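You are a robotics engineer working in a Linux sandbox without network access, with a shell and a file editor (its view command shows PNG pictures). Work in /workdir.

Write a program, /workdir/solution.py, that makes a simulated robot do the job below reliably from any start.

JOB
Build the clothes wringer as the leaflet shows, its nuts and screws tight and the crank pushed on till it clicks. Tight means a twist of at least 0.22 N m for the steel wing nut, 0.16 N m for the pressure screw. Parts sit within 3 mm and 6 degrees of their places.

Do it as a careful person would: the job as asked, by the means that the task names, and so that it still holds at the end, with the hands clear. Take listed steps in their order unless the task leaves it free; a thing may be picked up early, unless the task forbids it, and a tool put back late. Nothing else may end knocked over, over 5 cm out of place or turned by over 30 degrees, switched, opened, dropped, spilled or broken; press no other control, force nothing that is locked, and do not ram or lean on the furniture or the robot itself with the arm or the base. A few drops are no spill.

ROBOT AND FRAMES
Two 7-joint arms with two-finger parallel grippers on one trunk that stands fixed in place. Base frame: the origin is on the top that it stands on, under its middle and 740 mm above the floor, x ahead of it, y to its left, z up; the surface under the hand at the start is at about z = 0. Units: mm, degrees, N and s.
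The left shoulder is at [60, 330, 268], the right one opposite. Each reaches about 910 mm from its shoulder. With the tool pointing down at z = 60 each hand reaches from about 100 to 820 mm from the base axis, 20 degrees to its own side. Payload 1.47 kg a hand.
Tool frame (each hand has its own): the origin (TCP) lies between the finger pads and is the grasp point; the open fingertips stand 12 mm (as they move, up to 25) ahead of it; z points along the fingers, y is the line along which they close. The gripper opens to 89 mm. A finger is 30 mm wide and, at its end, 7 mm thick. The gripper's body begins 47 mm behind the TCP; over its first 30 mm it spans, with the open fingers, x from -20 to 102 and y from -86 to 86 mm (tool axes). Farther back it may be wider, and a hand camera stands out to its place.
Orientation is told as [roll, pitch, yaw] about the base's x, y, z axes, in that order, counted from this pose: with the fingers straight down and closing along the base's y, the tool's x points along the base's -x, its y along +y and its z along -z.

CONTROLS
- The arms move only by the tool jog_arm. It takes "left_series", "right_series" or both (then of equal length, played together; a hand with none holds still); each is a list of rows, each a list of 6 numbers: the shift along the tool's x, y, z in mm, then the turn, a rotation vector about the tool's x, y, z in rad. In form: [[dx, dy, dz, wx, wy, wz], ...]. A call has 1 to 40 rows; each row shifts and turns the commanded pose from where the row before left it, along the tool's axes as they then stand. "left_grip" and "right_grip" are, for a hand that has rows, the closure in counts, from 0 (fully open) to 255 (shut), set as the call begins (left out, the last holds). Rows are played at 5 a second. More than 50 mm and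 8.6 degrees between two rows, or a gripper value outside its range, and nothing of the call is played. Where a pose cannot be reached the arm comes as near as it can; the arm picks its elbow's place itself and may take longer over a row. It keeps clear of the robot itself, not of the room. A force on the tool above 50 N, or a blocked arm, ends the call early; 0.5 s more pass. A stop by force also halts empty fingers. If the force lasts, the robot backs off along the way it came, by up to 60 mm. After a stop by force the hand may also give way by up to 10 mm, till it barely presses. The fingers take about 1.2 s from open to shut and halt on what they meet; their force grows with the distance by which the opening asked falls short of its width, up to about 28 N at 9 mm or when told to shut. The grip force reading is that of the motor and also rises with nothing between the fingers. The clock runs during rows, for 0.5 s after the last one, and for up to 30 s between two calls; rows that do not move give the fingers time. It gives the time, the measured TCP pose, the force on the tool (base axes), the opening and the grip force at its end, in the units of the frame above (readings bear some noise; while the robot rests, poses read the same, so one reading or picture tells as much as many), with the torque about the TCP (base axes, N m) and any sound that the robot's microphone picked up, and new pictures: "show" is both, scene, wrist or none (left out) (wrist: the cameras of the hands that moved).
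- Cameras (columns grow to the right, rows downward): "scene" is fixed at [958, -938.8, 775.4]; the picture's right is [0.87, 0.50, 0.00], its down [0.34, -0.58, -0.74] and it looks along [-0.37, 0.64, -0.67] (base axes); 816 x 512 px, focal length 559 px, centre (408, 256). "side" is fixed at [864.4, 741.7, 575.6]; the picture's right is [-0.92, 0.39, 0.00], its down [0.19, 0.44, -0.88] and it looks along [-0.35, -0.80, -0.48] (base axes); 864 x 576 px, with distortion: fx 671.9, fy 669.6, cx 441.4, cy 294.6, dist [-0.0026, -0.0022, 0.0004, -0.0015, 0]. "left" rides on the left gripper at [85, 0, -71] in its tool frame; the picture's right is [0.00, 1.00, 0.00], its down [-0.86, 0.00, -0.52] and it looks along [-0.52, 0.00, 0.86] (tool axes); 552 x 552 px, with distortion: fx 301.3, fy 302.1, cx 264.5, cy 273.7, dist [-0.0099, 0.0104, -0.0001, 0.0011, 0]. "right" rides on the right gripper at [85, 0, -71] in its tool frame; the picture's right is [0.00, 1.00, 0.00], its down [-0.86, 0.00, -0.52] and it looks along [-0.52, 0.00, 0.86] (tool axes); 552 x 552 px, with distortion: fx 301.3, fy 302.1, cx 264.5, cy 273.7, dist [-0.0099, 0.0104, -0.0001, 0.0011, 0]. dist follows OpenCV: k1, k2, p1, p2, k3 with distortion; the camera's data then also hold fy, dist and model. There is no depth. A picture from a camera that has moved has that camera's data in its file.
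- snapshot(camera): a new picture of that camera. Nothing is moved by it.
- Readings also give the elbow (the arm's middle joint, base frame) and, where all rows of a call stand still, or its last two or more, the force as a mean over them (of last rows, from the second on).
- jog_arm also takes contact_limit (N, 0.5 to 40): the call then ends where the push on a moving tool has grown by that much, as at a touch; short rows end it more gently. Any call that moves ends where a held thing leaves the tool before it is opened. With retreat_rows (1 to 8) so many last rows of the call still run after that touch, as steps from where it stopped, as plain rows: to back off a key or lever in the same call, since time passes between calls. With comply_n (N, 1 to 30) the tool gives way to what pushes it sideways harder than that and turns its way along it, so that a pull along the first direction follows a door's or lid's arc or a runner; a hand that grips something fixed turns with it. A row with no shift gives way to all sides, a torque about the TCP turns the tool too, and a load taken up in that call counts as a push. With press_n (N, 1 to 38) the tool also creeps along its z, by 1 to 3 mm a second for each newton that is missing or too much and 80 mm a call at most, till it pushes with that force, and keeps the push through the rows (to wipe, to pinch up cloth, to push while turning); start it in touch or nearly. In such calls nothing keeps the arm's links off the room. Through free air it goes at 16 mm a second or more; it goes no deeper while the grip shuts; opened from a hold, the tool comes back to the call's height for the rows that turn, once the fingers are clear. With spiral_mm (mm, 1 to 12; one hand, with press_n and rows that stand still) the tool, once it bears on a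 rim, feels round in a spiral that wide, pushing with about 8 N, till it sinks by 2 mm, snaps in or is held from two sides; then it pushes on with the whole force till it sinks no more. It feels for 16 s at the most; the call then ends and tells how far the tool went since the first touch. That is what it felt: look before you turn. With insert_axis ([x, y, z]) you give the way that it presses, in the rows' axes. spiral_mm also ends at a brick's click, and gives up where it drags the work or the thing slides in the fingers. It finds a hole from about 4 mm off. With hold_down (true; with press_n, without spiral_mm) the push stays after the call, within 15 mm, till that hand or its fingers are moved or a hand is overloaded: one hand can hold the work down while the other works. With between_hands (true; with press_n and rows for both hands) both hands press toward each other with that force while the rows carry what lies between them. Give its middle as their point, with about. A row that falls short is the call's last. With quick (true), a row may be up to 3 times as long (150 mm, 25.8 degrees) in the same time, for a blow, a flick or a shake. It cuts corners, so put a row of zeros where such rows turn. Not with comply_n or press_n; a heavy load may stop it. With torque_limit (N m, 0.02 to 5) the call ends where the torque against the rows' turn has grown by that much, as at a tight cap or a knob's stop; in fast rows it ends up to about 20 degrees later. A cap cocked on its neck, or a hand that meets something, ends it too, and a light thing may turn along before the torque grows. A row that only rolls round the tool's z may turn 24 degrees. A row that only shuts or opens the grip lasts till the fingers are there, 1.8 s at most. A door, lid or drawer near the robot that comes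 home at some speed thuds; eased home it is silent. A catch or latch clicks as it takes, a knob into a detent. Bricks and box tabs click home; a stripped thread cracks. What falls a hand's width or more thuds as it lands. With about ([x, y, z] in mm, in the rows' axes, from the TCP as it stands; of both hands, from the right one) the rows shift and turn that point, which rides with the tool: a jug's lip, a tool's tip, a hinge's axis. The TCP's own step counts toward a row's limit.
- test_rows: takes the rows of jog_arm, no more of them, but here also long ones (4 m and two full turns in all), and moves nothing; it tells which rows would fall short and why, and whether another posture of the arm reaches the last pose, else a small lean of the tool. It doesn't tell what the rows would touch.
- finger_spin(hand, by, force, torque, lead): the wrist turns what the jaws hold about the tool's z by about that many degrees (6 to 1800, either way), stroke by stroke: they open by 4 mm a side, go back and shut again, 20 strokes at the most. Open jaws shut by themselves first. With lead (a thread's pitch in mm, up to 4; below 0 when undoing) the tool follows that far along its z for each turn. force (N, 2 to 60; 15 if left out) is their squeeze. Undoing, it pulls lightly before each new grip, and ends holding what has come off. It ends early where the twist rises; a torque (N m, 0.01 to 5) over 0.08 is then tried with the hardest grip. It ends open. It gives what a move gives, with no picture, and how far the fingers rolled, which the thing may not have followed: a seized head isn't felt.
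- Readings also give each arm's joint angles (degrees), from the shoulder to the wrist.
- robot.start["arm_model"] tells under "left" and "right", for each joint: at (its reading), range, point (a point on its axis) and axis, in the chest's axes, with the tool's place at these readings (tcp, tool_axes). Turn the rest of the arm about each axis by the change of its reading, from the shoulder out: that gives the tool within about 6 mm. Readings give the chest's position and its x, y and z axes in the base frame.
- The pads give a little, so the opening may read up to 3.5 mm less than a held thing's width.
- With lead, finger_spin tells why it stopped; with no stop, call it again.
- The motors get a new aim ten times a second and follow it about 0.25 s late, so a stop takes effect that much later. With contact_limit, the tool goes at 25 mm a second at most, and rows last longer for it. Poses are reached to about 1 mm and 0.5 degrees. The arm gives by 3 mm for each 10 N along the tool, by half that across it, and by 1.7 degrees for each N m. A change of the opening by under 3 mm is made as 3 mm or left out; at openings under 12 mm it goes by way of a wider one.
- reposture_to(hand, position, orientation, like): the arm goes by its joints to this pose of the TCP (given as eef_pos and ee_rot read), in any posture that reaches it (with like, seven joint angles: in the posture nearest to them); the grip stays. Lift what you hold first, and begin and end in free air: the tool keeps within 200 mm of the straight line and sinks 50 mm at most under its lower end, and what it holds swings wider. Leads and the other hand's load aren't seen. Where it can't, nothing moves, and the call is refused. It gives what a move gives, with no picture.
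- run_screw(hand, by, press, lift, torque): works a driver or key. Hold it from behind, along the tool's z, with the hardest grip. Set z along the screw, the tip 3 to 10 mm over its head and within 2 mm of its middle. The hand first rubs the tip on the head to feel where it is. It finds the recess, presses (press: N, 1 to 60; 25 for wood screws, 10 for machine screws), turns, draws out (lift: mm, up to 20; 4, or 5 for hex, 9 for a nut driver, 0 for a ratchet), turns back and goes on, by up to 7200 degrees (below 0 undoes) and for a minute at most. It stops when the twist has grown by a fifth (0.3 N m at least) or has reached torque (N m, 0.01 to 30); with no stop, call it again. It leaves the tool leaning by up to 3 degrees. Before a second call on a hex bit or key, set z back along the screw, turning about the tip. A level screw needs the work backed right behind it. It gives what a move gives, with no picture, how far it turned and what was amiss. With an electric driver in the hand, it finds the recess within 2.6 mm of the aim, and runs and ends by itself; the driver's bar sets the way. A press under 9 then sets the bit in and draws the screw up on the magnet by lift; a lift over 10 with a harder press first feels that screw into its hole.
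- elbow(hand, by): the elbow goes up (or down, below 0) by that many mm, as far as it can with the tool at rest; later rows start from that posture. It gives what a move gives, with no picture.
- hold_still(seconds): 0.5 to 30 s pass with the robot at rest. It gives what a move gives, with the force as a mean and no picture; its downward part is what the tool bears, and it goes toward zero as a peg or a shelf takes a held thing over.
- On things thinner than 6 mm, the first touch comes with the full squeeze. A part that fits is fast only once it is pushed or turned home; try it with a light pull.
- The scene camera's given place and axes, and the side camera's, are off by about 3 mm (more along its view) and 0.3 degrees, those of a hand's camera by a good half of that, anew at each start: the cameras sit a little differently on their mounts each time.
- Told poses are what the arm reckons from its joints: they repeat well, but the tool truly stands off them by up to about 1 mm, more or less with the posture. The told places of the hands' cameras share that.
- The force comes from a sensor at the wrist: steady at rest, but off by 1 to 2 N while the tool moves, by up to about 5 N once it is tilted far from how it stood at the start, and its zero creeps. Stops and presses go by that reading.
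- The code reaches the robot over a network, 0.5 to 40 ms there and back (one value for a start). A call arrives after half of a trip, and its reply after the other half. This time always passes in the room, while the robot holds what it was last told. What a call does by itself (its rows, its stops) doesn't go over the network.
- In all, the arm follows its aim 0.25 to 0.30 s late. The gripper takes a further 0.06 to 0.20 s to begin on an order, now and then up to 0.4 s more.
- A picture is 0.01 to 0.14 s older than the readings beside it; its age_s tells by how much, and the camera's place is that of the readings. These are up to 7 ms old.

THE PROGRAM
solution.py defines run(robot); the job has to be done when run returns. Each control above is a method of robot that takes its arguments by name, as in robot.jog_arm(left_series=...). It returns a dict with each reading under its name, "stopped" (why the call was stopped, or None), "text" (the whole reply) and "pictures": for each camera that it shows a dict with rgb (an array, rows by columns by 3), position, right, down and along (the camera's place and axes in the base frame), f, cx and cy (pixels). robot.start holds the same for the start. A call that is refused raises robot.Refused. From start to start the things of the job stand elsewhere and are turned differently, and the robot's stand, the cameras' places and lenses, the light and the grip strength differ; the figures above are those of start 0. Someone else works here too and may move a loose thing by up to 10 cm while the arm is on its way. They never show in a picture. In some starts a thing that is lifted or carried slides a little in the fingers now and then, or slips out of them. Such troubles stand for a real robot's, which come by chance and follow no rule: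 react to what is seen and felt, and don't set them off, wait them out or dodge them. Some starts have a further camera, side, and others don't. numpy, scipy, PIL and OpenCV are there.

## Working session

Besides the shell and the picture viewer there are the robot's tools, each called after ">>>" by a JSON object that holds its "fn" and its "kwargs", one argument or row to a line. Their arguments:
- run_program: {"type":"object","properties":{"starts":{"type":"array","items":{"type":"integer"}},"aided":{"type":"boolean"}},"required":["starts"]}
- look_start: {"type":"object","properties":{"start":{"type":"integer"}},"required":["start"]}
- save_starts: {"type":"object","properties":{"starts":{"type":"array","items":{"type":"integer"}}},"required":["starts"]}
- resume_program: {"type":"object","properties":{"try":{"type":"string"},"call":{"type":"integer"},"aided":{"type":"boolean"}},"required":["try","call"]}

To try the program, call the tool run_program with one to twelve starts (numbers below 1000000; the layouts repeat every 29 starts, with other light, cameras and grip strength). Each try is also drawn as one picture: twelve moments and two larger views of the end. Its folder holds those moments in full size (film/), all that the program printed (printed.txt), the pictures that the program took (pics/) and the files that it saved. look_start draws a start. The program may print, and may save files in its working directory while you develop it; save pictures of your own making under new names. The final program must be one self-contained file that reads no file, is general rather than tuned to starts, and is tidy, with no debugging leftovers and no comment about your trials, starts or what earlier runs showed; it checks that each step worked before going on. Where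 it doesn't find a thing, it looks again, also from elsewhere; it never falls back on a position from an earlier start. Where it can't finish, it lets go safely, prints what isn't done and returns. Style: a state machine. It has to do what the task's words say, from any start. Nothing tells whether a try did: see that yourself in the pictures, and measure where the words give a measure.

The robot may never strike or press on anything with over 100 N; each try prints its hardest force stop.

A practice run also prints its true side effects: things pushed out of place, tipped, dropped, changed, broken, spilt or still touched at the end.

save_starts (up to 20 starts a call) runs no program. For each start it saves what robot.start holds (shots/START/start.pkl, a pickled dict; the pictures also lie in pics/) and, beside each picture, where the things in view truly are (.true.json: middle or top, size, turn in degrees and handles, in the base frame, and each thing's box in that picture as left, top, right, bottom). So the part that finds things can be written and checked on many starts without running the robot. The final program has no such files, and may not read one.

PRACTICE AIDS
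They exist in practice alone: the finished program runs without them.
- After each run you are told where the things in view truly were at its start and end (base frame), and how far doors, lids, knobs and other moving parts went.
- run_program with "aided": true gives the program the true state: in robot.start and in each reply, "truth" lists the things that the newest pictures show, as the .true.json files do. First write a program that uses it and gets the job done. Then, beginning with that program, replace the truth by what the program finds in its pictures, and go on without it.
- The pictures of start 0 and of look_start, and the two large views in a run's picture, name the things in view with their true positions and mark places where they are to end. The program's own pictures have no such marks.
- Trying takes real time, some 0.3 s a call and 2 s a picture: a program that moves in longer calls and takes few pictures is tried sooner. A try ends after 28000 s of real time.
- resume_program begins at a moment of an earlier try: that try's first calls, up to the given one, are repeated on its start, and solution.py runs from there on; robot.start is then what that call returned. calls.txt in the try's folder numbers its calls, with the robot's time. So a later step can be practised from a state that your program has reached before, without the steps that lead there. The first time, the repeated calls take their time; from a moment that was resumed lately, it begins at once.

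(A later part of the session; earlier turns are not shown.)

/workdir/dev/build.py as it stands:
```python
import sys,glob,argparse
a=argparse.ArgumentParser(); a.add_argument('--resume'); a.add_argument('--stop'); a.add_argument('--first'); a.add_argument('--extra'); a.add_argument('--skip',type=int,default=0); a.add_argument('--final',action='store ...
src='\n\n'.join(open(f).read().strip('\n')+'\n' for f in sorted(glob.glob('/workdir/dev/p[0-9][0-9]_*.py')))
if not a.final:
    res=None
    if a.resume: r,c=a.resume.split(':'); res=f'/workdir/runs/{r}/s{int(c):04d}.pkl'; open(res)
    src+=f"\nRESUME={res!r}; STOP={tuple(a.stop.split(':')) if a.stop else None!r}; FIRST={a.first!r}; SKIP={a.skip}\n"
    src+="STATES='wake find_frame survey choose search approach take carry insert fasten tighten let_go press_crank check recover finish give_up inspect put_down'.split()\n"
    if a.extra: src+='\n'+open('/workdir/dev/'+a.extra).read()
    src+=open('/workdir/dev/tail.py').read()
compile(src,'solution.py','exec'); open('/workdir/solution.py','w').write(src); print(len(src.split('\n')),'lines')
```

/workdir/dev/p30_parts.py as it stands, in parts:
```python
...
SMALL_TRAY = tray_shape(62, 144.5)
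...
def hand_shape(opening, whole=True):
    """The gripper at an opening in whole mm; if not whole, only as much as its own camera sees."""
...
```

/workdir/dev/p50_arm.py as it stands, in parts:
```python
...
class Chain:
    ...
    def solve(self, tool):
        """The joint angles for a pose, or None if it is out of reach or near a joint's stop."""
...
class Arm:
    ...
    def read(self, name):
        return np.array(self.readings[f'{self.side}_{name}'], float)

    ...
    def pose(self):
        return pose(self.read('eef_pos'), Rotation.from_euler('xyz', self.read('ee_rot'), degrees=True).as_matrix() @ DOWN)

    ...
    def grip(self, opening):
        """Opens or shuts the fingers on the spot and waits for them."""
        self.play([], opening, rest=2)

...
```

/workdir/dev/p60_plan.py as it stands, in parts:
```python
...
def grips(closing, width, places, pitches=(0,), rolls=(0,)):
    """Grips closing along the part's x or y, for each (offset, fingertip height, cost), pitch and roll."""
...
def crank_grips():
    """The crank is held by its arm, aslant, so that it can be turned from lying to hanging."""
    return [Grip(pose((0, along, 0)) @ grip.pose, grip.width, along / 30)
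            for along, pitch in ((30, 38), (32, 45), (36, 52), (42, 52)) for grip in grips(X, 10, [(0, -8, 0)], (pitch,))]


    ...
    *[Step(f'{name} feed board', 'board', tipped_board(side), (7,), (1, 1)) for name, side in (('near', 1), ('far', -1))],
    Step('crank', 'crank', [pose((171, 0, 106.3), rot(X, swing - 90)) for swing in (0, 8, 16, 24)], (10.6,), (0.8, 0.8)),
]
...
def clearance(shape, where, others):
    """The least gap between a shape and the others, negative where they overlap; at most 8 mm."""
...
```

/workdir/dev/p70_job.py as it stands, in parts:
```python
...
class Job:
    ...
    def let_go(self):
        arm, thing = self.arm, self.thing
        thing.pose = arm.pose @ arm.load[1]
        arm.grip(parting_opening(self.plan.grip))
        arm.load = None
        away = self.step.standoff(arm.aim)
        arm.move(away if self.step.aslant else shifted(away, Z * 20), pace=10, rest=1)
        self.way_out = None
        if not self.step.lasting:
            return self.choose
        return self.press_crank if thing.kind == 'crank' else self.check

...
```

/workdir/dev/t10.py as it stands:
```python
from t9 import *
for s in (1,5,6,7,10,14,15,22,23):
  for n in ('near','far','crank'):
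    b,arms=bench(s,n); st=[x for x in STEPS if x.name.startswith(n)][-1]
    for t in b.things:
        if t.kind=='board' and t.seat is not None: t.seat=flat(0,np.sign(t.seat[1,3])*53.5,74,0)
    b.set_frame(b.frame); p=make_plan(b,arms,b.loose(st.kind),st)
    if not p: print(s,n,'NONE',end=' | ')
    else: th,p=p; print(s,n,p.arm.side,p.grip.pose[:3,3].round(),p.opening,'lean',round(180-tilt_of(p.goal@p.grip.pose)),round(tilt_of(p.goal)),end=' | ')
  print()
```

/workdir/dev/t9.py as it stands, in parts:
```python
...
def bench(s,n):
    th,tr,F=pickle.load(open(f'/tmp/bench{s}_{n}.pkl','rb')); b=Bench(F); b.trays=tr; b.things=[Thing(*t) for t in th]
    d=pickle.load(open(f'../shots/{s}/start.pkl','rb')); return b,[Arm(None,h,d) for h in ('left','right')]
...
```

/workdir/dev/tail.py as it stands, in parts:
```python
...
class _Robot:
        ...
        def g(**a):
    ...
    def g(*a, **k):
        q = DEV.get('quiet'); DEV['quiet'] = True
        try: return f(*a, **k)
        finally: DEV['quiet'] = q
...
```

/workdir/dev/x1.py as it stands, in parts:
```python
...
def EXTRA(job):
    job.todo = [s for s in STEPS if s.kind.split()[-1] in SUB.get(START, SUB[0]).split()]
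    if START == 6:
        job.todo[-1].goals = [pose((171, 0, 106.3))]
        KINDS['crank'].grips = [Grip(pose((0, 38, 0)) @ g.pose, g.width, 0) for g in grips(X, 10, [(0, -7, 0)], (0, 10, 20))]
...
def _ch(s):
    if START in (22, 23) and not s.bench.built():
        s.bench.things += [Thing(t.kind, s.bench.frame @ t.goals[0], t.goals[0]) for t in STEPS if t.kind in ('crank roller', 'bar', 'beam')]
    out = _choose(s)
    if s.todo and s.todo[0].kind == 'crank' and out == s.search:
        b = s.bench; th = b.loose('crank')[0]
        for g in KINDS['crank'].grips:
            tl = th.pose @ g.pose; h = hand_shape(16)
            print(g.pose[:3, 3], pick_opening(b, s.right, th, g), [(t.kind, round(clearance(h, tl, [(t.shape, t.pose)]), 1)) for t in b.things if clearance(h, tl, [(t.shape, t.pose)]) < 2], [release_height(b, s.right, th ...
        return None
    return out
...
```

```bash
cd /workdir/dev; python - <<'E'
s=open('p60_plan.py').read()
s=s.replace("for along, pitch in ((30, 38), (32, 45), (36, 52), (42, 52)) for grip in grips(X, 10, [(0, -8, 0)], (pitch,))]","for along, pitch in ((32, 30), (34, 38), (36, 45), (38, 52))\n            for grip in grips(X, 10, [(0, -7, 0)], (pitch,)) if grip.pose[1, 2] > 0]")
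s=s.replace("for swing in (0, 8, 16, 24)]","for swing in (0, 8, 16, 24, 32)]")
open('p60_plan.py','w').write(s)
s=open('p70_job.py').read()
s=s.replace("""        if not self.step.lasting:
            return self.choose""","""        if not self.step.lasting:
            thing.pose = self.bench.frame @ self.plan.goal
            return self.choose""")
open('p70_job.py','w').write(s)
s=open('x1.py').read()
s=s.replace("tl = th.pose @ g.pose; h = hand_shape(16)","tl = th.pose @ g.pose; h = hand_shape(16); print([round(clearance(h, tl @ pose((0, 0, -k)), [(SMALL_TRAY, b.trays[0])]), 1) for k in (0, 30)], s.right.chain.solve(tl), th.pose[:3, 2:].T)")
open('x1.py','w').write(s)
E
python build.py --extra x1.py; for s in 5 22; do python fake.py $s; done; tail -n 24 /tmp/fake_start5/log.txt | cut -c1-170; grep approach /tmp/fake_start22/log.txt; python t10.py | sed 's/.*| \(.* crank\)/\1/'
```

```text
1697 lines
END ('choose', 'crank') calls 70 t 115.20000000000087 real 12
END ('finish', None) calls 53 t 72.10000000000034 real 9
 [ 605.61 -160.31   14.94]]
[ 0.   19.59 22.24] 24.0 [] [None, None, None, None, None]
[3.7, 8.0] [ 11.11  34.06   0.   106.38  45.43  43.15  66.46] [[   0.      0.      1.  ]
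 [ 605.61 -160.31   14.94]]
[ 0.   19.59 22.24] None [('screw', -12.9)] [None, None, 0.0, 0.0, None]
[3.7, 8.0] [   8.3    35.4     0.    105.88   54.84   47.75 -122.95] [[   0.      0.      1.  ]
 [ 605.61 -160.31   14.94]]
[ 0.   18.72 22.1 ] 24.0 [] [None, None, None, None, None]
[3.7, 8.0] [  8.3   35.4    0.   105.88  54.85  47.76  57.04] [[   0.      0.      1.  ]
 [ 605.61 -160.31   14.94]]
[ 0.   18.72 22.1 ] None [('screw', -12.9)] [None, 0.0, 0.0, None, None]
[3.7, 8.0] [   5.77   37.24    0.    105.02   61.62   52.78 -129.85] [[   0.      0.      1.  ]
 [ 605.61 -160.31   14.94]]
[ 0.   18.45 21.51] None [('screw', -0.0)] [None, None, None, None, None]
[-1.6, 8.0] [  5.77  37.23   0.   105.02  61.62  52.78  50.15] [[   0.      0.      1.  ]
 [ 605.61 -160.31   14.94]]
[ 0.   18.45 21.51] None [('screw', -13.0)] [None, 0.0, None, None, None]
[3.7, 8.0] [   3.27   39.64    0.    103.86   67.08   58.36 -135.54] [[   0.      0.      1.  ]
 [ 605.61 -160.31   14.94]]
[ 0.   18.45 20.49] None [('crank', 1.4), ('screw', -9.4)] [None, None, None, None, None]
[-0.5, 0.3] [  3.28  39.63   0.   103.87  67.09  58.36  44.45] [[   0.      0.      1.  ]
 [ 605.61 -160.31   14.94]]
[ 0.   18.45 20.49] None [('crank', 1.4), ('screw', -12.9)] [None, None, None, None, None]
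END ('choose', 'crank') calls 70 t 115.20000000000087 real 12
[4 t=3 r=8] approach: near feed board ('left', array([ 0.  ,  5.47, 17.88]), 0.0, 59.6, 0.0, True, 18)
[21 t=29 r=9] approach: far feed board ('right', array([ 0. ,  0. , 20.4]), 1.0, 58.0, 0.0, False, 0)
[37 t=51 r=9] approach: far feed board ('right', array([ 0.  ,  5.47, 17.88]), 0.0, 59.6, 0.0, True, 18)
1 crank right [ 0. 19. 22.] 24.0 lean 44 82 | 
5 crank right [ 0. 19. 22.] 24.0 lean 44 82 | 
6 crank right [ 0. 19. 22.] 24.0 lean 44 82 | 
7 crank right [ 0. 19. 22.] 24.0 lean 36 74 | 
10 crank right [ 0. 19. 22.] 24.0 lean 44 82 | 
14 crank right [ 0. 19. 22.] 24.0 lean 44 82 | 
15 crank right [ 0. 19. 22.] 24.0 lean 36 74 | 
22 crank right [ 0. 19. 22.] 24.0 lean 44 82 | 
23 crank right [ 0. 19. 22.] 24.0 lean 44 82 | 
```

```bash
cd /workdir/dev; sed -i 's/    if START == 6:/    if START in (5, 6):/' x1.py; python build.py --extra x1.py; python fake.py 5; grep "approach: crank \| ik" /tmp/fake_start5/log.txt
```

```text
1697 lines
END ('press_crank', 'crank') calls 122 t 196.49999999999827 real 11
[53 t=85 r=11] approach: crank roller ('right', array([22.  ,  0.  , 14.85]), 0.0, 54.0, 0.0, True, 0)
[70 t=115 r=11] approach: crank ('right', array([ 0.  , 46.49, 21.62]), 0, 24.0, 0.0, True, 0)
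   ik [-13.63  -3.63   0.   140.19  25.69  50.59  60.66] [ 35.22  10.84   0.   125.65  29.24  35.85 100.48] True True
```

>>> {"fn": "run_program", "kwargs": {
  "starts": [0,1,7,5,6,10,14,15,8,16,22,23],
  "aided": true
}}

```text
start 0: the program ran to its end; ended at 521 s after 327 calls; force stops 0; side effects: wringer spring is still touched; picture: runs/011_start0/film.png
truly, at the start (base frame, mm): wringer frame middle [462.0, -173.0, 104.0], turned 94.0 degrees; drip pan middle [535.0, 45.0, 14.0], turned -178.0 degrees; plain roller middle [525.0, -376.0, 24.0], turned 90.0 degrees; crank roller middle [525.0, -448.0, 24.0], turned 90.0 degrees; brass bearing middle [640.0, -515.0, 14.0], turned 90.0 degrees; saddle block middle [508.0, -512.0, 18.0], turned -130.0 degrees; coil spring middle [605.0, -167.0, 16.0], turned 88.0 degrees; feed board middle [553.0, -598.0, 21.0], turned 12.0 degrees; brass bearing middle [565.0, -515.0, 14.0], turned 90.0 degrees; saddle block middle [387.0, -511.0, 18.0], turned 114.0 degrees; coil spring middle [665.0, -169.0, 16.0], turned 88.0 degrees; feed board middle [569.0, 269.0, 22.0], turned 178.0 degrees; pressure bar middle [532.0, 114.0, 20.0], turned -178.0 degrees; top beam middle [530.0, 183.0, 22.0], turned -178.0 degrees; steel wing nut middle [661.0, -281.0, 14.0], turned 88.0 degrees; pressure screw middle [603.0, -279.0, 29.0], turned 88.0 degrees
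truly, at the end (base frame, mm): wringer frame middle [462.0, -173.0, 104.0], turned 94.0 degrees; drip pan middle [462.0, -173.0, 22.0], turned -86.0 degrees; plain roller middle [462.0, -175.0, 70.0], turned -176.0 degrees; crank roller middle [462.0, -160.0, 110.0], turned -176.0 degrees; brass bearing middle [454.0, -56.0, 66.0], turned 94.0 degrees; saddle block middle [470.0, -291.0, 136.0], turned -86.0 degrees; coil spring middle [478.0, -289.0, 196.0], turned 90.0 degrees; feed board middle [553.0, -598.0, 21.0], turned 12.0 degrees; brass bearing middle [469.0, -292.0, 66.0], turned 94.0 degrees; saddle block middle [455.0, -56.0, 136.0], turned -86.0 degrees; coil spring middle [665.0, -169.0, 16.0], turned 88.0 degrees; feed board middle [569.0, 269.0, 22.0], turned 178.0 degrees; pressure bar middle [532.0, 114.0, 20.0], turned -178.0 degrees; top beam middle [530.0, 183.0, 22.0], turned -178.0 degrees; steel wing nut middle [661.0, -281.0, 14.0], turned 88.0 degrees; pressure screw middle [603.0, -279.0, 29.0], turned 88.0 degrees
END ('insert', 'right spring') calls 327 t 520.6 real 2048

start 1: the program ran to its end; ended at 290 s after 200 calls; force stops 0; side effects: wringer pan is still touched; picture: runs/011_start1/film.png
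truly, at the start (base frame, mm): wringer frame middle [446.0, -176.0, 104.0], turned 87.0 degrees; drip pan middle [525.0, 43.0, 14.0], turned -180.0 degrees; plain roller middle [531.0, -377.0, 24.0], turned 90.0 degrees; crank roller middle [531.0, -449.0, 24.0], turned 90.0 degrees; brass bearing middle [646.0, -518.0, 14.0], turned 90.0 degrees; saddle block middle [513.0, -510.0, 18.0], turned -95.0 degrees; coil spring middle [603.0, -165.0, 16.0], turned 93.0 degrees; feed board middle [531.0, -583.0, 20.0], turned -180.0 degrees; brass bearing middle [571.0, -518.0, 14.0], turned 90.0 degrees; saddle block middle [455.0, -521.0, 18.0], turned 8.0 degrees; coil spring middle [663.0, -163.0, 16.0], turned 93.0 degrees; feed board middle [592.0, 248.0, 19.0], turned 0.0 degrees; pressure bar middle [525.0, 112.0, 20.0], turned -180.0 degrees; top beam middle [525.0, 181.0, 22.0], turned -180.0 degrees; steel wing nut middle [668.0, -274.0, 14.0], turned 93.0 degrees; pressure screw middle [610.0, -277.0, 29.0], turned 93.0 degrees
truly, at the end (base frame, mm): wringer frame middle [446.0, -176.0, 104.0], turned 87.0 degrees; drip pan middle [447.0, -163.0, 80.0], turned -93.0 degrees; plain roller middle [531.0, -377.0, 24.0], turned 90.0 degrees; crank roller middle [531.0, -449.0, 24.0], turned 90.0 degrees; brass bearing middle [646.0, -518.0, 14.0], turned 90.0 degrees; saddle block middle [513.0, -510.0, 18.0], turned -95.0 degrees; coil spring middle [603.0, -165.0, 16.0], turned 93.0 degrees; feed board middle [531.0, -583.0, 20.0], turned -180.0 degrees; brass bearing middle [571.0, -518.0, 14.0], turned 90.0 degrees; saddle block middle [455.0, -521.0, 18.0], turned 8.0 degrees; coil spring middle [663.0, -163.0, 16.0], turned 93.0 degrees; feed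 board middle [592.0, 248.0, 19.0], turned 0.0 degrees; pressure bar middle [525.0, 112.0, 20.0], turned -180.0 degrees; top beam middle [525.0, 181.0, 22.0], turned -180.0 degrees; steel wing nut middle [668.0, -274.0, 14.0], turned 93.0 degrees; pressure screw middle [610.0, -277.0, 29.0], turned 93.0 degrees
END ('insert', 'drip pan') calls 200 t 290.2 real 1159

start 7: the program ran to its end; ended at 463 s after 303 calls; force stops 0; side effects: wringer top roller is still touched; picture: runs/011_start7/film.png
truly, at the start (base frame, mm): wringer frame middle [455.0, -113.0, 104.0], turned 92.0 degrees; drip pan middle [525.0, 104.0, 14.0], turned 180.0 degrees; plain roller middle [551.0, -329.0, 24.0], turned 89.0 degrees; crank roller middle [550.0, -401.0, 24.0], turned 89.0 degrees; brass bearing middle [664.0, -471.0, 14.0], turned 89.0 degrees; saddle block middle [509.0, -469.0, 18.0], turned 89.0 degrees; coil spring middle [599.0, -110.0, 16.0], turned 93.0 degrees; feed board middle [549.0, -535.0, 20.0], turned 179.0 degrees; brass bearing middle [604.0, -464.0, 14.0], turned 172.0 degrees; saddle block middle [409.0, -457.0, 18.0], turned -19.0 degrees; coil spring middle [659.0, -107.0, 16.0], turned 93.0 degrees; feed board middle [585.0, 332.0, 22.0], turned 167.0 degrees; pressure bar middle [525.0, 173.0, 20.0], turned 180.0 degrees; top beam middle [525.0, 242.0, 22.0], turned 180.0 degrees; steel wing nut middle [664.0, -219.0, 14.0], turned 93.0 degrees; pressure screw middle [606.0, -222.0, 29.0], turned 93.0 degrees
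truly, at the end (base frame, mm): wringer frame middle [455.0, -113.0, 104.0], turned 92.0 degrees; drip pan middle [525.0, 104.0, 14.0], turned 180.0 degrees; plain roller middle [456.0, -115.0, 70.0], turned -178.0 degrees; crank roller middle [456.0, -101.0, 182.0], turned 177.0 degrees; brass bearing middle [450.0, 5.0, 66.0], turned 92.0 degrees; saddle block middle [509.0, -469.0, 18.0], turned 89.0 degrees; coil spring middle [599.0, -110.0, 16.0], turned 93.0 degrees; feed board middle [548.0, -534.0, 20.0], turned 179.0 degrees; brass bearing middle [459.0, -231.0, 66.0], turned -88.0 degrees; saddle block middle [409.0, -457.0, 18.0], turned -19.0 degrees; coil spring middle [659.0, -107.0, 16.0], turned 93.0 degrees; feed board middle [585.0, 332.0, 22.0], turned 167.0 degrees; pressure bar middle [525.0, 173.0, 20.0], turned 180.0 degrees; top beam middle [525.0, 242.0, 22.0], turned 180.0 degrees; steel wing nut middle [664.0, -219.0, 14.0], turned 93.0 degrees; pressure screw middle [606.0, -222.0, 29.0], turned 93.0 degrees
END ('insert', 'crank roller') calls 303 t 462.6 real 2071

start 5: the program ran to its end; ended at 42 s after 18 calls; force stops 0; side effects: none; picture: runs/011_start5/film.png
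truly, at the start (base frame, mm): wringer frame middle [450.0, -200.0, 104.0], turned 88.0 degrees; drip pan middle [521.0, 3.0, 14.0], turned -178.0 degrees; plain roller middle [539.0, -425.0, 24.0], turned 86.0 degrees; crank roller middle [535.0, -495.0, 24.0], turned 86.0 degrees; brass bearing middle [645.0, -571.0, 14.0], turned 86.0 degrees; saddle block middle [642.0, -636.0, 18.0], turned 159.0 degrees; coil spring middle [600.0, -208.0, 16.0], turned 90.0 degrees; feed board middle [466.0, -658.0, 22.0], turned -9.0 degrees; brass bearing middle [554.0, -588.0, 14.0], turned -80.0 degrees; saddle block middle [416.0, -557.0, 18.0], turned 86.0 degrees; coil spring middle [660.0, -208.0, 16.0], turned 90.0 degrees; feed board middle [540.0, 251.0, 21.0], turned 17.0 degrees; pressure bar middle [518.0, 72.0, 20.0], turned -178.0 degrees; top beam middle [516.0, 141.0, 22.0], turned -178.0 degrees; steel wing nut middle [660.0, -320.0, 14.0], turned 90.0 degrees; pressure screw middle [602.0, -320.0, 29.0], turned 90.0 degrees
truly, at the end (base frame, mm): wringer frame middle [450.0, -200.0, 104.0], turned 88.0 degrees; drip pan middle [521.0, 3.0, 14.0], turned -178.0 degrees; plain roller middle [539.0, -425.0, 24.0], turned 86.0 degrees; crank roller middle [535.0, -495.0, 24.0], turned 86.0 degrees; brass bearing middle [645.0, -571.0, 14.0], turned 86.0 degrees; saddle block middle [642.0, -636.0, 18.0], turned 159.0 degrees; coil spring middle [600.0, -208.0, 16.0], turned 90.0 degrees; feed board middle [466.0, -658.0, 22.0], turned -9.0 degrees; brass bearing middle [554.0, -588.0, 14.0], turned -80.0 degrees; saddle block middle [416.0, -557.0, 18.0], turned 86.0 degrees; coil spring middle [660.0, -208.0, 16.0], turned 90.0 degrees; feed board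 middle [540.0, 251.0, 21.0], turned 17.0 degrees; pressure bar middle [518.0, 72.0, 20.0], turned -178.0 degrees; top beam middle [516.0, 141.0, 22.0], turned -178.0 degrees; steel wing nut middle [660.0, -320.0, 14.0], turned 90.0 degrees; pressure screw middle [602.0, -320.0, 29.0], turned 90.0 degrees
END ('recover', 'right bearing') calls 18 t 41.6 real 133

start 6: the program ran to its end; ended at 37 s after 15 calls; force stops 0; side effects: none; picture: runs/011_start6/film.png
truly, at the start (base frame, mm): wringer frame middle [450.0, -214.0, 104.0], turned 81.0 degrees; drip pan middle [551.0, 12.0, 14.0], turned -176.0 degrees; plain roller middle [516.0, -434.0, 24.0], turned 93.0 degrees; crank roller middle [519.0, -506.0, 24.0], turned 93.0 degrees; brass bearing middle [638.0, -569.0, 14.0], turned 93.0 degrees; saddle block middle [483.0, -576.0, 18.0], turned 93.0 degrees; coil spring middle [612.0, -206.0, 16.0], turned 86.0 degrees; feed board middle [526.0, -639.0, 20.0], turned -177.0 degrees; brass bearing middle [563.0, -572.0, 14.0], turned 93.0 degrees; saddle block middle [408.0, -580.0, 18.0], turned 93.0 degrees; coil spring middle [672.0, -210.0, 16.0], turned 86.0 degrees; feed board middle [484.0, 245.0, 22.0], turned 168.0 degrees; pressure bar middle [546.0, 81.0, 20.0], turned -176.0 degrees; top beam middle [542.0, 150.0, 22.0], turned -176.0 degrees; steel wing nut middle [664.0, -322.0, 14.0], turned 86.0 degrees; pressure screw middle [606.0, -318.0, 29.0], turned 86.0 degrees
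truly, at the end (base frame, mm): wringer frame middle [450.0, -214.0, 104.0], turned 81.0 degrees; drip pan middle [551.0, 12.0, 14.0], turned -176.0 degrees; plain roller middle [516.0, -434.0, 24.0], turned 93.0 degrees; crank roller middle [519.0, -506.0, 24.0], turned 93.0 degrees; brass bearing middle [638.0, -569.0, 14.0], turned 93.0 degrees; saddle block middle [483.0, -576.0, 18.0], turned 93.0 degrees; coil spring middle [612.0, -206.0, 16.0], turned 86.0 degrees; feed board middle [526.0, -639.0, 20.0], turned -177.0 degrees; brass bearing middle [563.0, -572.0, 14.0], turned 93.0 degrees; saddle block middle [408.0, -580.0, 18.0], turned 93.0 degrees; coil spring middle [672.0, -210.0, 16.0], turned 86.0 degrees; feed board middle [484.0, 245.0, 22.0], turned 168.0 degrees; pressure bar middle [546.0, 81.0, 20.0], turned -176.0 degrees; top beam middle [542.0, 150.0, 22.0], turned -176.0 degrees; steel wing nut middle [664.0, -322.0, 14.0], turned 86.0 degrees; pressure screw middle [606.0, -318.0, 29.0], turned 86.0 degrees
END ('recover', 'right bearing') calls 15 t 36.9 real 118

start 10: the program ran to its end; ended at 40 s after 17 calls; force stops 0; side effects: none; picture: runs/011_start10/film.png
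truly, at the start (base frame, mm): wringer frame middle [444.0, -209.0, 104.0], turned 88.0 degrees; drip pan middle [516.0, 6.0, 14.0], turned -179.0 degrees; plain roller middle [536.0, -433.0, 24.0], turned 86.0 degrees; crank roller middle [531.0, -505.0, 24.0], turned 86.0 degrees; brass bearing middle [645.0, -622.0, 14.0], turned 154.0 degrees; saddle block middle [484.0, -596.0, 18.0], turned 81.0 degrees; coil spring middle [600.0, -208.0, 16.0], turned 90.0 degrees; feed board middle [466.0, -663.0, 22.0], turned 176.0 degrees; brass bearing middle [567.0, -576.0, 14.0], turned 86.0 degrees; saddle block middle [412.0, -566.0, 18.0], turned 86.0 degrees; coil spring middle [660.0, -208.0, 16.0], turned 90.0 degrees; feed board middle [512.0, 217.0, 20.0], turned -179.0 degrees; pressure bar middle [514.0, 75.0, 20.0], turned -179.0 degrees; top beam middle [513.0, 144.0, 22.0], turned -179.0 degrees; steel wing nut middle [660.0, -320.0, 14.0], turned 90.0 degrees; pressure screw middle [602.0, -320.0, 29.0], turned 90.0 degrees
truly, at the end (base frame, mm): wringer frame middle [444.0, -209.0, 104.0], turned 88.0 degrees; drip pan middle [516.0, 6.0, 14.0], turned -179.0 degrees; plain roller middle [536.0, -433.0, 24.0], turned 86.0 degrees; crank roller middle [531.0, -505.0, 24.0], turned 86.0 degrees; brass bearing middle [645.0, -622.0, 14.0], turned 154.0 degrees; saddle block middle [484.0, -596.0, 18.0], turned 81.0 degrees; coil spring middle [600.0, -208.0, 16.0], turned 90.0 degrees; feed board middle [466.0, -663.0, 22.0], turned 176.0 degrees; brass bearing middle [567.0, -576.0, 14.0], turned 86.0 degrees; saddle block middle [412.0, -566.0, 18.0], turned 86.0 degrees; coil spring middle [660.0, -208.0, 16.0], turned 90.0 degrees; feed board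 middle [512.0, 217.0, 20.0], turned -179.0 degrees; pressure bar middle [514.0, 75.0, 20.0], turned -179.0 degrees; top beam middle [513.0, 144.0, 22.0], turned -179.0 degrees; steel wing nut middle [660.0, -320.0, 14.0], turned 90.0 degrees; pressure screw middle [602.0, -320.0, 29.0], turned 90.0 degrees
END ('recover', 'top beam') calls 17 t 40.4 real 128

start 14: the program ran to its end; ended at 515 s after 128 calls; force stops 0; side effects: none; picture: runs/011_start14/film.png
truly, at the start (base frame, mm): wringer frame middle [467.0, -199.0, 104.0], turned 92.0 degrees; drip pan middle [525.0, 4.0, 14.0], turned 180.0 degrees; plain roller middle [525.0, -426.0, 24.0], turned 90.0 degrees; crank roller middle [525.0, -497.0, 24.0], turned 90.0 degrees; brass bearing middle [640.0, -565.0, 14.0], turned 90.0 degrees; saddle block middle [485.0, -565.0, 18.0], turned 90.0 degrees; coil spring middle [613.0, -202.0, 16.0], turned 93.0 degrees; feed board middle [548.0, -655.0, 22.0], turned 164.0 degrees; brass bearing middle [543.0, -556.0, 14.0], turned 57.0 degrees; saddle block middle [410.0, -565.0, 18.0], turned 90.0 degrees; coil spring middle [673.0, -199.0, 16.0], turned 93.0 degrees; feed board middle [470.0, 250.0, 20.0], turned -8.0 degrees; pressure bar middle [525.0, 73.0, 20.0], turned 180.0 degrees; top beam middle [468.0, 133.0, 21.0], turned -178.0 degrees; steel wing nut middle [679.0, -311.0, 14.0], turned 93.0 degrees; pressure screw middle [621.0, -314.0, 29.0], turned 93.0 degrees
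truly, at the end (base frame, mm): wringer frame middle [466.0, -199.0, 104.0], turned 91.0 degrees; drip pan middle [525.0, 4.0, 14.0], turned 180.0 degrees; plain roller middle [525.0, -426.0, 24.0], turned 90.0 degrees; crank roller middle [525.0, -497.0, 24.0], turned 90.0 degrees; brass bearing middle [640.0, -565.0, 14.0], turned 90.0 degrees; saddle block middle [485.0, -565.0, 18.0], turned 90.0 degrees; coil spring middle [613.0, -202.0, 16.0], turned 93.0 degrees; feed board middle [548.0, -655.0, 22.0], turned 164.0 degrees; brass bearing middle [543.0, -556.0, 14.0], turned 57.0 degrees; saddle block middle [410.0, -565.0, 18.0], turned 90.0 degrees; coil spring middle [673.0, -199.0, 16.0], turned 93.0 degrees; feed board middle [470.0, 250.0, 20.0], turned -8.0 degrees; pressure bar middle [525.0, 73.0, 20.0], turned 180.0 degrees; top beam middle [467.0, -199.0, 192.0], turned -89.0 degrees; steel wing nut middle [449.0, -317.0, 215.0], turned -119.0 degrees; pressure screw middle [621.0, -314.0, 29.0], turned 93.0 degrees
END ('finish', None) calls 128 t 515.4 real 2336

start 15: the program ran to its end; ended at 520 s after 310 calls; force stops 0; side effects: none; picture: runs/011_start15/film.png
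truly, at the start (base frame, mm): wringer frame middle [458.0, -202.0, 104.0], turned -82.0 degrees; drip pan middle [525.0, 4.0, 14.0], turned 180.0 degrees; plain roller middle [490.0, -444.0, 24.0], turned 100.0 degrees; crank roller middle [502.0, -515.0, 24.0], turned 100.0 degrees; brass bearing middle [627.0, -564.0, 14.0], turned 100.0 degrees; saddle block middle [474.0, -589.0, 18.0], turned 100.0 degrees; coil spring middle [610.0, -204.0, 16.0], turned 90.0 degrees; feed board middle [524.0, -647.0, 20.0], turned -170.0 degrees; brass bearing middle [553.0, -576.0, 14.0], turned 100.0 degrees; saddle block middle [400.0, -602.0, 18.0], turned 100.0 degrees; coil spring middle [670.0, -205.0, 16.0], turned 90.0 degrees; feed board middle [480.0, 226.0, 22.0], turned 0.0 degrees; pressure bar middle [525.0, 73.0, 20.0], turned 180.0 degrees; top beam middle [525.0, 142.0, 22.0], turned 180.0 degrees; steel wing nut middle [670.0, -317.0, 14.0], turned 90.0 degrees; pressure screw middle [612.0, -317.0, 29.0], turned 90.0 degrees
truly, at the end (base frame, mm): wringer frame middle [458.0, -202.0, 104.0], turned -82.0 degrees; drip pan middle [525.0, 4.0, 14.0], turned 180.0 degrees; plain roller middle [490.0, -444.0, 24.0], turned 100.0 degrees; crank roller middle [502.0, -515.0, 24.0], turned 100.0 degrees; brass bearing middle [627.0, -564.0, 14.0], turned 100.0 degrees; saddle block middle [474.0, -589.0, 18.0], turned 100.0 degrees; coil spring middle [611.0, -205.0, 16.0], turned 90.0 degrees; feed board middle [524.0, -647.0, 20.0], turned -170.0 degrees; brass bearing middle [553.0, -576.0, 14.0], turned 100.0 degrees; saddle block middle [400.0, -602.0, 18.0], turned 100.0 degrees; coil spring middle [671.0, -205.0, 16.0], turned 90.0 degrees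; feed board middle [480.0, 226.0, 22.0], turned 0.0 degrees; pressure bar middle [525.0, 73.0, 20.0], turned 180.0 degrees; top beam middle [458.0, -202.0, 192.0], turned -83.0 degrees; steel wing nut middle [670.0, -317.0, 14.0], turned 90.0 degrees; pressure screw middle [450.0, -144.0, 203.0], turned 98.0 degrees
END ('fasten', 'left pressure screw') calls 310 t 520.2 real 2124

start 8: the program ran to its end; ended at 268 s after 164 calls; force stops 0; side effects: none; picture: runs/011_start8/film.png
truly, at the start (base frame, mm): wringer frame middle [441.0, -11.0, 104.0], turned 87.0 degrees; drip pan middle [520.0, 204.0, 14.0], turned -179.0 degrees; plain roller middle [530.0, -228.0, 24.0], turned 95.0 degrees; crank roller middle [536.0, -300.0, 24.0], turned 95.0 degrees; brass bearing middle [656.0, -359.0, 14.0], turned 95.0 degrees; saddle block middle [501.0, -372.0, 18.0], turned 95.0 degrees; coil spring middle [607.0, -10.0, 16.0], turned 91.0 degrees; feed board middle [512.0, -464.0, 22.0], turned -14.0 degrees; brass bearing middle [581.0, -365.0, 14.0], turned 95.0 degrees; saddle block middle [427.0, -378.0, 18.0], turned 95.0 degrees; coil spring middle [667.0, -9.0, 16.0], turned 91.0 degrees; feed board middle [516.0, 415.0, 20.0], turned -179.0 degrees; pressure bar middle [519.0, 273.0, 20.0], turned -179.0 degrees; top beam middle [517.0, 342.0, 22.0], turned -179.0 degrees; steel wing nut middle [669.0, -121.0, 14.0], turned 91.0 degrees; pressure screw middle [611.0, -122.0, 29.0], turned 91.0 degrees
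truly, at the end (base frame, mm): wringer frame middle [435.0, -6.0, 104.0], turned 84.0 degrees; drip pan middle [520.0, 204.0, 14.0], turned -179.0 degrees; plain roller middle [530.0, -228.0, 24.0], turned 95.0 degrees; crank roller middle [536.0, -300.0, 24.0], turned 95.0 degrees; brass bearing middle [656.0, -359.0, 14.0], turned 95.0 degrees; saddle block middle [501.0, -372.0, 18.0], turned 95.0 degrees; coil spring middle [607.0, -10.0, 16.0], turned 91.0 degrees; feed board middle [512.0, -464.0, 22.0], turned -14.0 degrees; brass bearing middle [581.0, -365.0, 14.0], turned 95.0 degrees; saddle block middle [427.0, -378.0, 18.0], turned 95.0 degrees; coil spring middle [667.0, -9.0, 16.0], turned 91.0 degrees; feed board middle [516.0, 415.0, 20.0], turned -179.0 degrees; pressure bar middle [519.0, 273.0, 20.0], turned -179.0 degrees; top beam middle [432.0, -6.0, 205.0], turned 86.0 degrees; steel wing nut middle [669.0, -121.0, 14.0], turned 91.0 degrees; pressure screw middle [611.0, -122.0, 29.0], turned 91.0 degrees
END ('search', 'top beam') calls 164 t 268.4 real 1053

start 16: the program ran to its end; ended at 293 s after 200 calls; force stops 0; side effects: wringer beam is still touched; picture: runs/011_start16/film.png
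truly, at the start (base frame, mm): wringer frame middle [467.0, -212.0, 104.0], turned 92.0 degrees; drip pan middle [533.0, -6.0, 14.0], turned -179.0 degrees; plain roller middle [518.0, -442.0, 24.0], turned 97.0 degrees; crank roller middle [527.0, -513.0, 24.0], turned 97.0 degrees; brass bearing middle [650.0, -567.0, 14.0], turned 97.0 degrees; saddle block middle [510.0, -582.0, 18.0], turned 117.0 degrees; coil spring middle [610.0, -216.0, 16.0], turned 95.0 degrees; feed board middle [544.0, -646.0, 20.0], turned -173.0 degrees; brass bearing middle [576.0, -576.0, 14.0], turned 97.0 degrees; saddle block middle [422.0, -596.0, 18.0], turned 97.0 degrees; coil spring middle [670.0, -211.0, 16.0], turned 95.0 degrees; feed board middle [530.0, 205.0, 20.0], turned -179.0 degrees; pressure bar middle [583.0, 60.0, 18.0], turned 0.0 degrees; top beam middle [572.0, 132.0, 23.0], turned 6.0 degrees; steel wing nut middle [679.0, -322.0, 14.0], turned 95.0 degrees; pressure screw middle [621.0, -327.0, 29.0], turned 95.0 degrees
truly, at the end (base frame, mm): wringer frame middle [467.0, -212.0, 104.0], turned 92.0 degrees; drip pan middle [533.0, -6.0, 14.0], turned -179.0 degrees; plain roller middle [518.0, -442.0, 24.0], turned 97.0 degrees; crank roller middle [527.0, -513.0, 24.0], turned 97.0 degrees; brass bearing middle [650.0, -567.0, 14.0], turned 97.0 degrees; saddle block middle [510.0, -582.0, 18.0], turned 117.0 degrees; coil spring middle [610.0, -216.0, 16.0], turned 95.0 degrees; feed board middle [544.0, -646.0, 20.0], turned -173.0 degrees; brass bearing middle [576.0, -576.0, 14.0], turned 97.0 degrees; saddle block middle [422.0, -596.0, 18.0], turned 97.0 degrees; coil spring middle [670.0, -211.0, 16.0], turned 95.0 degrees; feed board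 middle [530.0, 205.0, 20.0], turned -179.0 degrees; pressure bar middle [583.0, 60.0, 18.0], turned 0.0 degrees; top beam middle [466.0, -211.0, 192.0], turned 92.0 degrees; steel wing nut middle [679.0, -322.0, 14.0], turned 95.0 degrees; pressure screw middle [621.0, -327.0, 29.0], turned 95.0 degrees
END ('insert', 'top beam') calls 200 t 292.8 real 1204

start 22: the program ran to its end; ended at 424 s after 276 calls; force stops 0; side effects: wringer board is still touched; picture: runs/011_start22/film.png
truly, at the start (base frame, mm): wringer frame middle [454.0, -201.0, 104.0], turned 83.0 degrees; drip pan middle [525.0, 4.0, 14.0], turned -180.0 degrees; plain roller middle [528.0, -415.0, 24.0], turned 89.0 degrees; crank roller middle [528.0, -487.0, 24.0], turned 89.0 degrees; brass bearing middle [642.0, -557.0, 14.0], turned 89.0 degrees; saddle block middle [487.0, -556.0, 18.0], turned 89.0 degrees; coil spring middle [599.0, -203.0, 16.0], turned 90.0 degrees; feed board middle [526.0, -621.0, 20.0], turned 179.0 degrees; brass bearing middle [578.0, -544.0, 14.0], turned -69.0 degrees; saddle block middle [412.0, -555.0, 18.0], turned 89.0 degrees; coil spring middle [659.0, -203.0, 16.0], turned 90.0 degrees; feed board middle [573.0, 233.0, 22.0], turned 175.0 degrees; pressure bar middle [525.0, 73.0, 20.0], turned 180.0 degrees; top beam middle [525.0, 142.0, 22.0], turned 180.0 degrees; steel wing nut middle [659.0, -315.0, 14.0], turned 90.0 degrees; pressure screw middle [601.0, -315.0, 29.0], turned 90.0 degrees
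truly, at the end (base frame, mm): wringer frame middle [454.0, -201.0, 104.0], turned 83.0 degrees; drip pan middle [525.0, 4.0, 14.0], turned -180.0 degrees; plain roller middle [528.0, -415.0, 24.0], turned 89.0 degrees; crank roller middle [528.0, -487.0, 24.0], turned 89.0 degrees; brass bearing middle [642.0, -557.0, 14.0], turned 89.0 degrees; saddle block middle [487.0, -556.0, 18.0], turned 89.0 degrees; coil spring middle [599.0, -203.0, 16.0], turned 90.0 degrees; feed board middle [526.0, -621.0, 20.0], turned 179.0 degrees; brass bearing middle [578.0, -544.0, 14.0], turned -69.0 degrees; saddle block middle [412.0, -555.0, 18.0], turned 89.0 degrees; coil spring middle [659.0, -203.0, 16.0], turned 90.0 degrees; feed board middle [397.0, -195.0, 86.0], turned 84.0 degrees; pressure bar middle [525.0, 73.0, 20.0], turned 180.0 degrees; top beam middle [525.0, 142.0, 22.0], turned 180.0 degrees; steel wing nut middle [659.0, -315.0, 14.0], turned 90.0 degrees; pressure screw middle [601.0, -315.0, 29.0], turned 90.0 degrees
END ('insert', 'near feed board') calls 276 t 423.5 real 1531

start 23: the program ran to its end; ended at 123 s after 45 calls; force stops 0; side effects: none; picture: runs/011_start23/film.png
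truly, at the start (base frame, mm): wringer frame middle [441.0, -157.0, 104.0], turned -91.0 degrees; drip pan middle [537.0, 40.0, 14.0], turned -180.0 degrees; plain roller middle [523.0, -379.0, 24.0], turned 86.0 degrees; crank roller middle [518.0, -451.0, 24.0], turned 86.0 degrees; brass bearing middle [628.0, -527.0, 14.0], turned 86.0 degrees; saddle block middle [473.0, -516.0, 18.0], turned 86.0 degrees; coil spring middle [611.0, -159.0, 16.0], turned 89.0 degrees; feed board middle [509.0, -584.0, 20.0], turned 176.0 degrees; brass bearing middle [538.0, -519.0, 14.0], turned -89.0 degrees; saddle block middle [399.0, -511.0, 18.0], turned 86.0 degrees; coil spring middle [671.0, -160.0, 16.0], turned 89.0 degrees; feed board middle [537.0, 251.0, 20.0], turned -180.0 degrees; pressure bar middle [537.0, 109.0, 20.0], turned -180.0 degrees; top beam middle [485.0, 176.0, 20.0], turned 2.0 degrees; steel wing nut middle [669.0, -272.0, 14.0], turned 89.0 degrees; pressure screw middle [611.0, -271.0, 29.0], turned 89.0 degrees
truly, at the end (base frame, mm): wringer frame middle [441.0, -157.0, 104.0], turned -91.0 degrees; drip pan middle [537.0, 40.0, 14.0], turned -180.0 degrees; plain roller middle [523.0, -379.0, 24.0], turned 86.0 degrees; crank roller middle [518.0, -451.0, 24.0], turned 86.0 degrees; brass bearing middle [628.0, -527.0, 14.0], turned 86.0 degrees; saddle block middle [473.0, -516.0, 18.0], turned 86.0 degrees; coil spring middle [611.0, -159.0, 16.0], turned 89.0 degrees; feed board middle [509.0, -584.0, 20.0], turned 176.0 degrees; brass bearing middle [538.0, -519.0, 14.0], turned -89.0 degrees; saddle block middle [399.0, -511.0, 18.0], turned 86.0 degrees; coil spring middle [671.0, -160.0, 16.0], turned 89.0 degrees; feed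 board middle [537.0, 251.0, 20.0], turned -180.0 degrees; pressure bar middle [537.0, 109.0, 20.0], turned -180.0 degrees; top beam middle [485.0, 176.0, 20.0], turned 2.0 degrees; steel wing nut middle [669.0, -272.0, 14.0], turned 89.0 degrees; pressure screw middle [611.0, -271.0, 29.0], turned 89.0 degrees
END ('recover', 'near feed board') calls 45 t 123.3 real 402
```

```bash
cd /workdir/runs; for s in 5 6 10; do echo == $s; cut -c1-260 011_start$s/log.txt | grep -v "fit v5" | head -12; done; echo == 23; cut -c1-220 011_start23/log.txt | grep -v "fit v5"| head -32
```

```text
== 5
[0 t=0 r=0] wake: right bearing 
[4 t=10 r=32] find_frame: right bearing 
[5 t=10 r=34] survey: right bearing 
   #15 jog_arm  ['the left forearm leant on something, up to 29 N']
   #16 jog_arm  ['the left forearm leant on something, up to 20 N']
   #17 jog_arm  ['the left forearm leant on something, up to 45 N', 'hardest press of base, trunk or arm so far: 44 N']
   #18 jog_arm stopped in row 1 (left hand): the arm was blocked (forearm on something outside); the commanded pose is now the measured one ['the left forearm leant on something, up to 58 N', 'hardest press of base, trunk or arm so far: 57 N', 'stops so far: 1
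right bearing: the right arm did not arrive: stopped in row 1 (left hand): the arm was blocked (forearm on something outside); the commanded pose is now the measured one
[18 t=42 r=133] recover: right bearing 
Traceback (most recent call last):
  File "solution.py", line 1691, in _run
    job.run()
== 6
[0 t=0 r=0] wake: right bearing 
[4 t=9 r=28] find_frame: right bearing 
[5 t=9 r=30] survey: right bearing 
   #15 jog_arm stopped in row 10 (left hand): the arm was blocked (forearm on something outside); the commanded pose is now the measured one ['the left forearm leant on something, up to 15 N', 'stops so far: 1']
right bearing: the left arm did not arrive: stopped in row 10 (left hand): the arm was blocked (forearm on something outside); the commanded pose is now the measured one
[15 t=37 r=118] recover: right bearing 
Traceback (most recent call last):
  File "solution.py", line 1691, in _run
    job.run()
    ~~~~~~~^^
  File "solution.py", line 1202, in run
    state = state()
== 10
[0 t=0 r=0] wake: top beam 
[4 t=9 r=28] find_frame: top beam 
[5 t=9 r=30] survey: top beam 
   #15 jog_arm  ['the left forearm leant on something, up to 38 N', 'hardest press of base, trunk or arm so far: 37 N']
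   #16 jog_arm  ['the left forearm leant on something, up to 32 N', 'hardest press of base, trunk or arm so far: 37 N']
   #17 jog_arm stopped in row 2 (left hand): the arm was blocked (forearm on something outside); the commanded pose is now the measured one ['the left forearm leant on something, up to 62 N', 'hardest press of base, trunk or arm so far: 60 N', 'stops so far: 1
top beam: the left arm did not arrive: stopped in row 2 (left hand): the arm was blocked (forearm on something outside); the commanded pose is now the measured one
[17 t=40 r=128] recover: top beam 
Traceback (most recent call last):
  File "solution.py", line 1691, in _run
    job.run()
    ~~~~~~~^^
== 23
[0 t=0 r=0] wake: near feed board 
[4 t=9 r=25] find_frame: near feed board 
[5 t=9 r=27] survey: near feed board 
[25 t=61 r=193] choose: near feed board 
[25 t=61 r=195] search: near feed board 
[27 t=69 r=218] choose: near feed board 
[27 t=69 r=220] search: near feed board 
[29 t=74 r=236] choose: near feed board 
[29 t=74 r=238] search: near feed board 
[32 t=81 r=259] choose: near feed board 
[32 t=81 r=260] search: near feed board 
[35 t=90 r=285] choose: near feed board 
[35 t=90 r=287] search: near feed board 
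[37 t=95 r=305] choose: near feed board 
[37 t=95 r=307] search: near feed board 
[39 t=104 r=335] choose: near feed board 
[39 t=104 r=337] search: near feed board 
[42 t=113 r=367] choose: near feed board 
[42 t=113 r=368] search: near feed board 
[45 t=123 r=400] choose: near feed board 
[45 t=123 r=402] search: near feed board 
near feed board: no board is to be found
[45 t=123 r=402] recover: near feed board 
Traceback (most recent call last):
  File "solution.py", line 1691, in _run
    job.run()
    ~~~~~~~^^
  File "solution.py", line 1202, in run
    state = state()
  File "solution.py", line 1662, in g
    out = f(s)
  File "solution.py", line 1454, in recover
```

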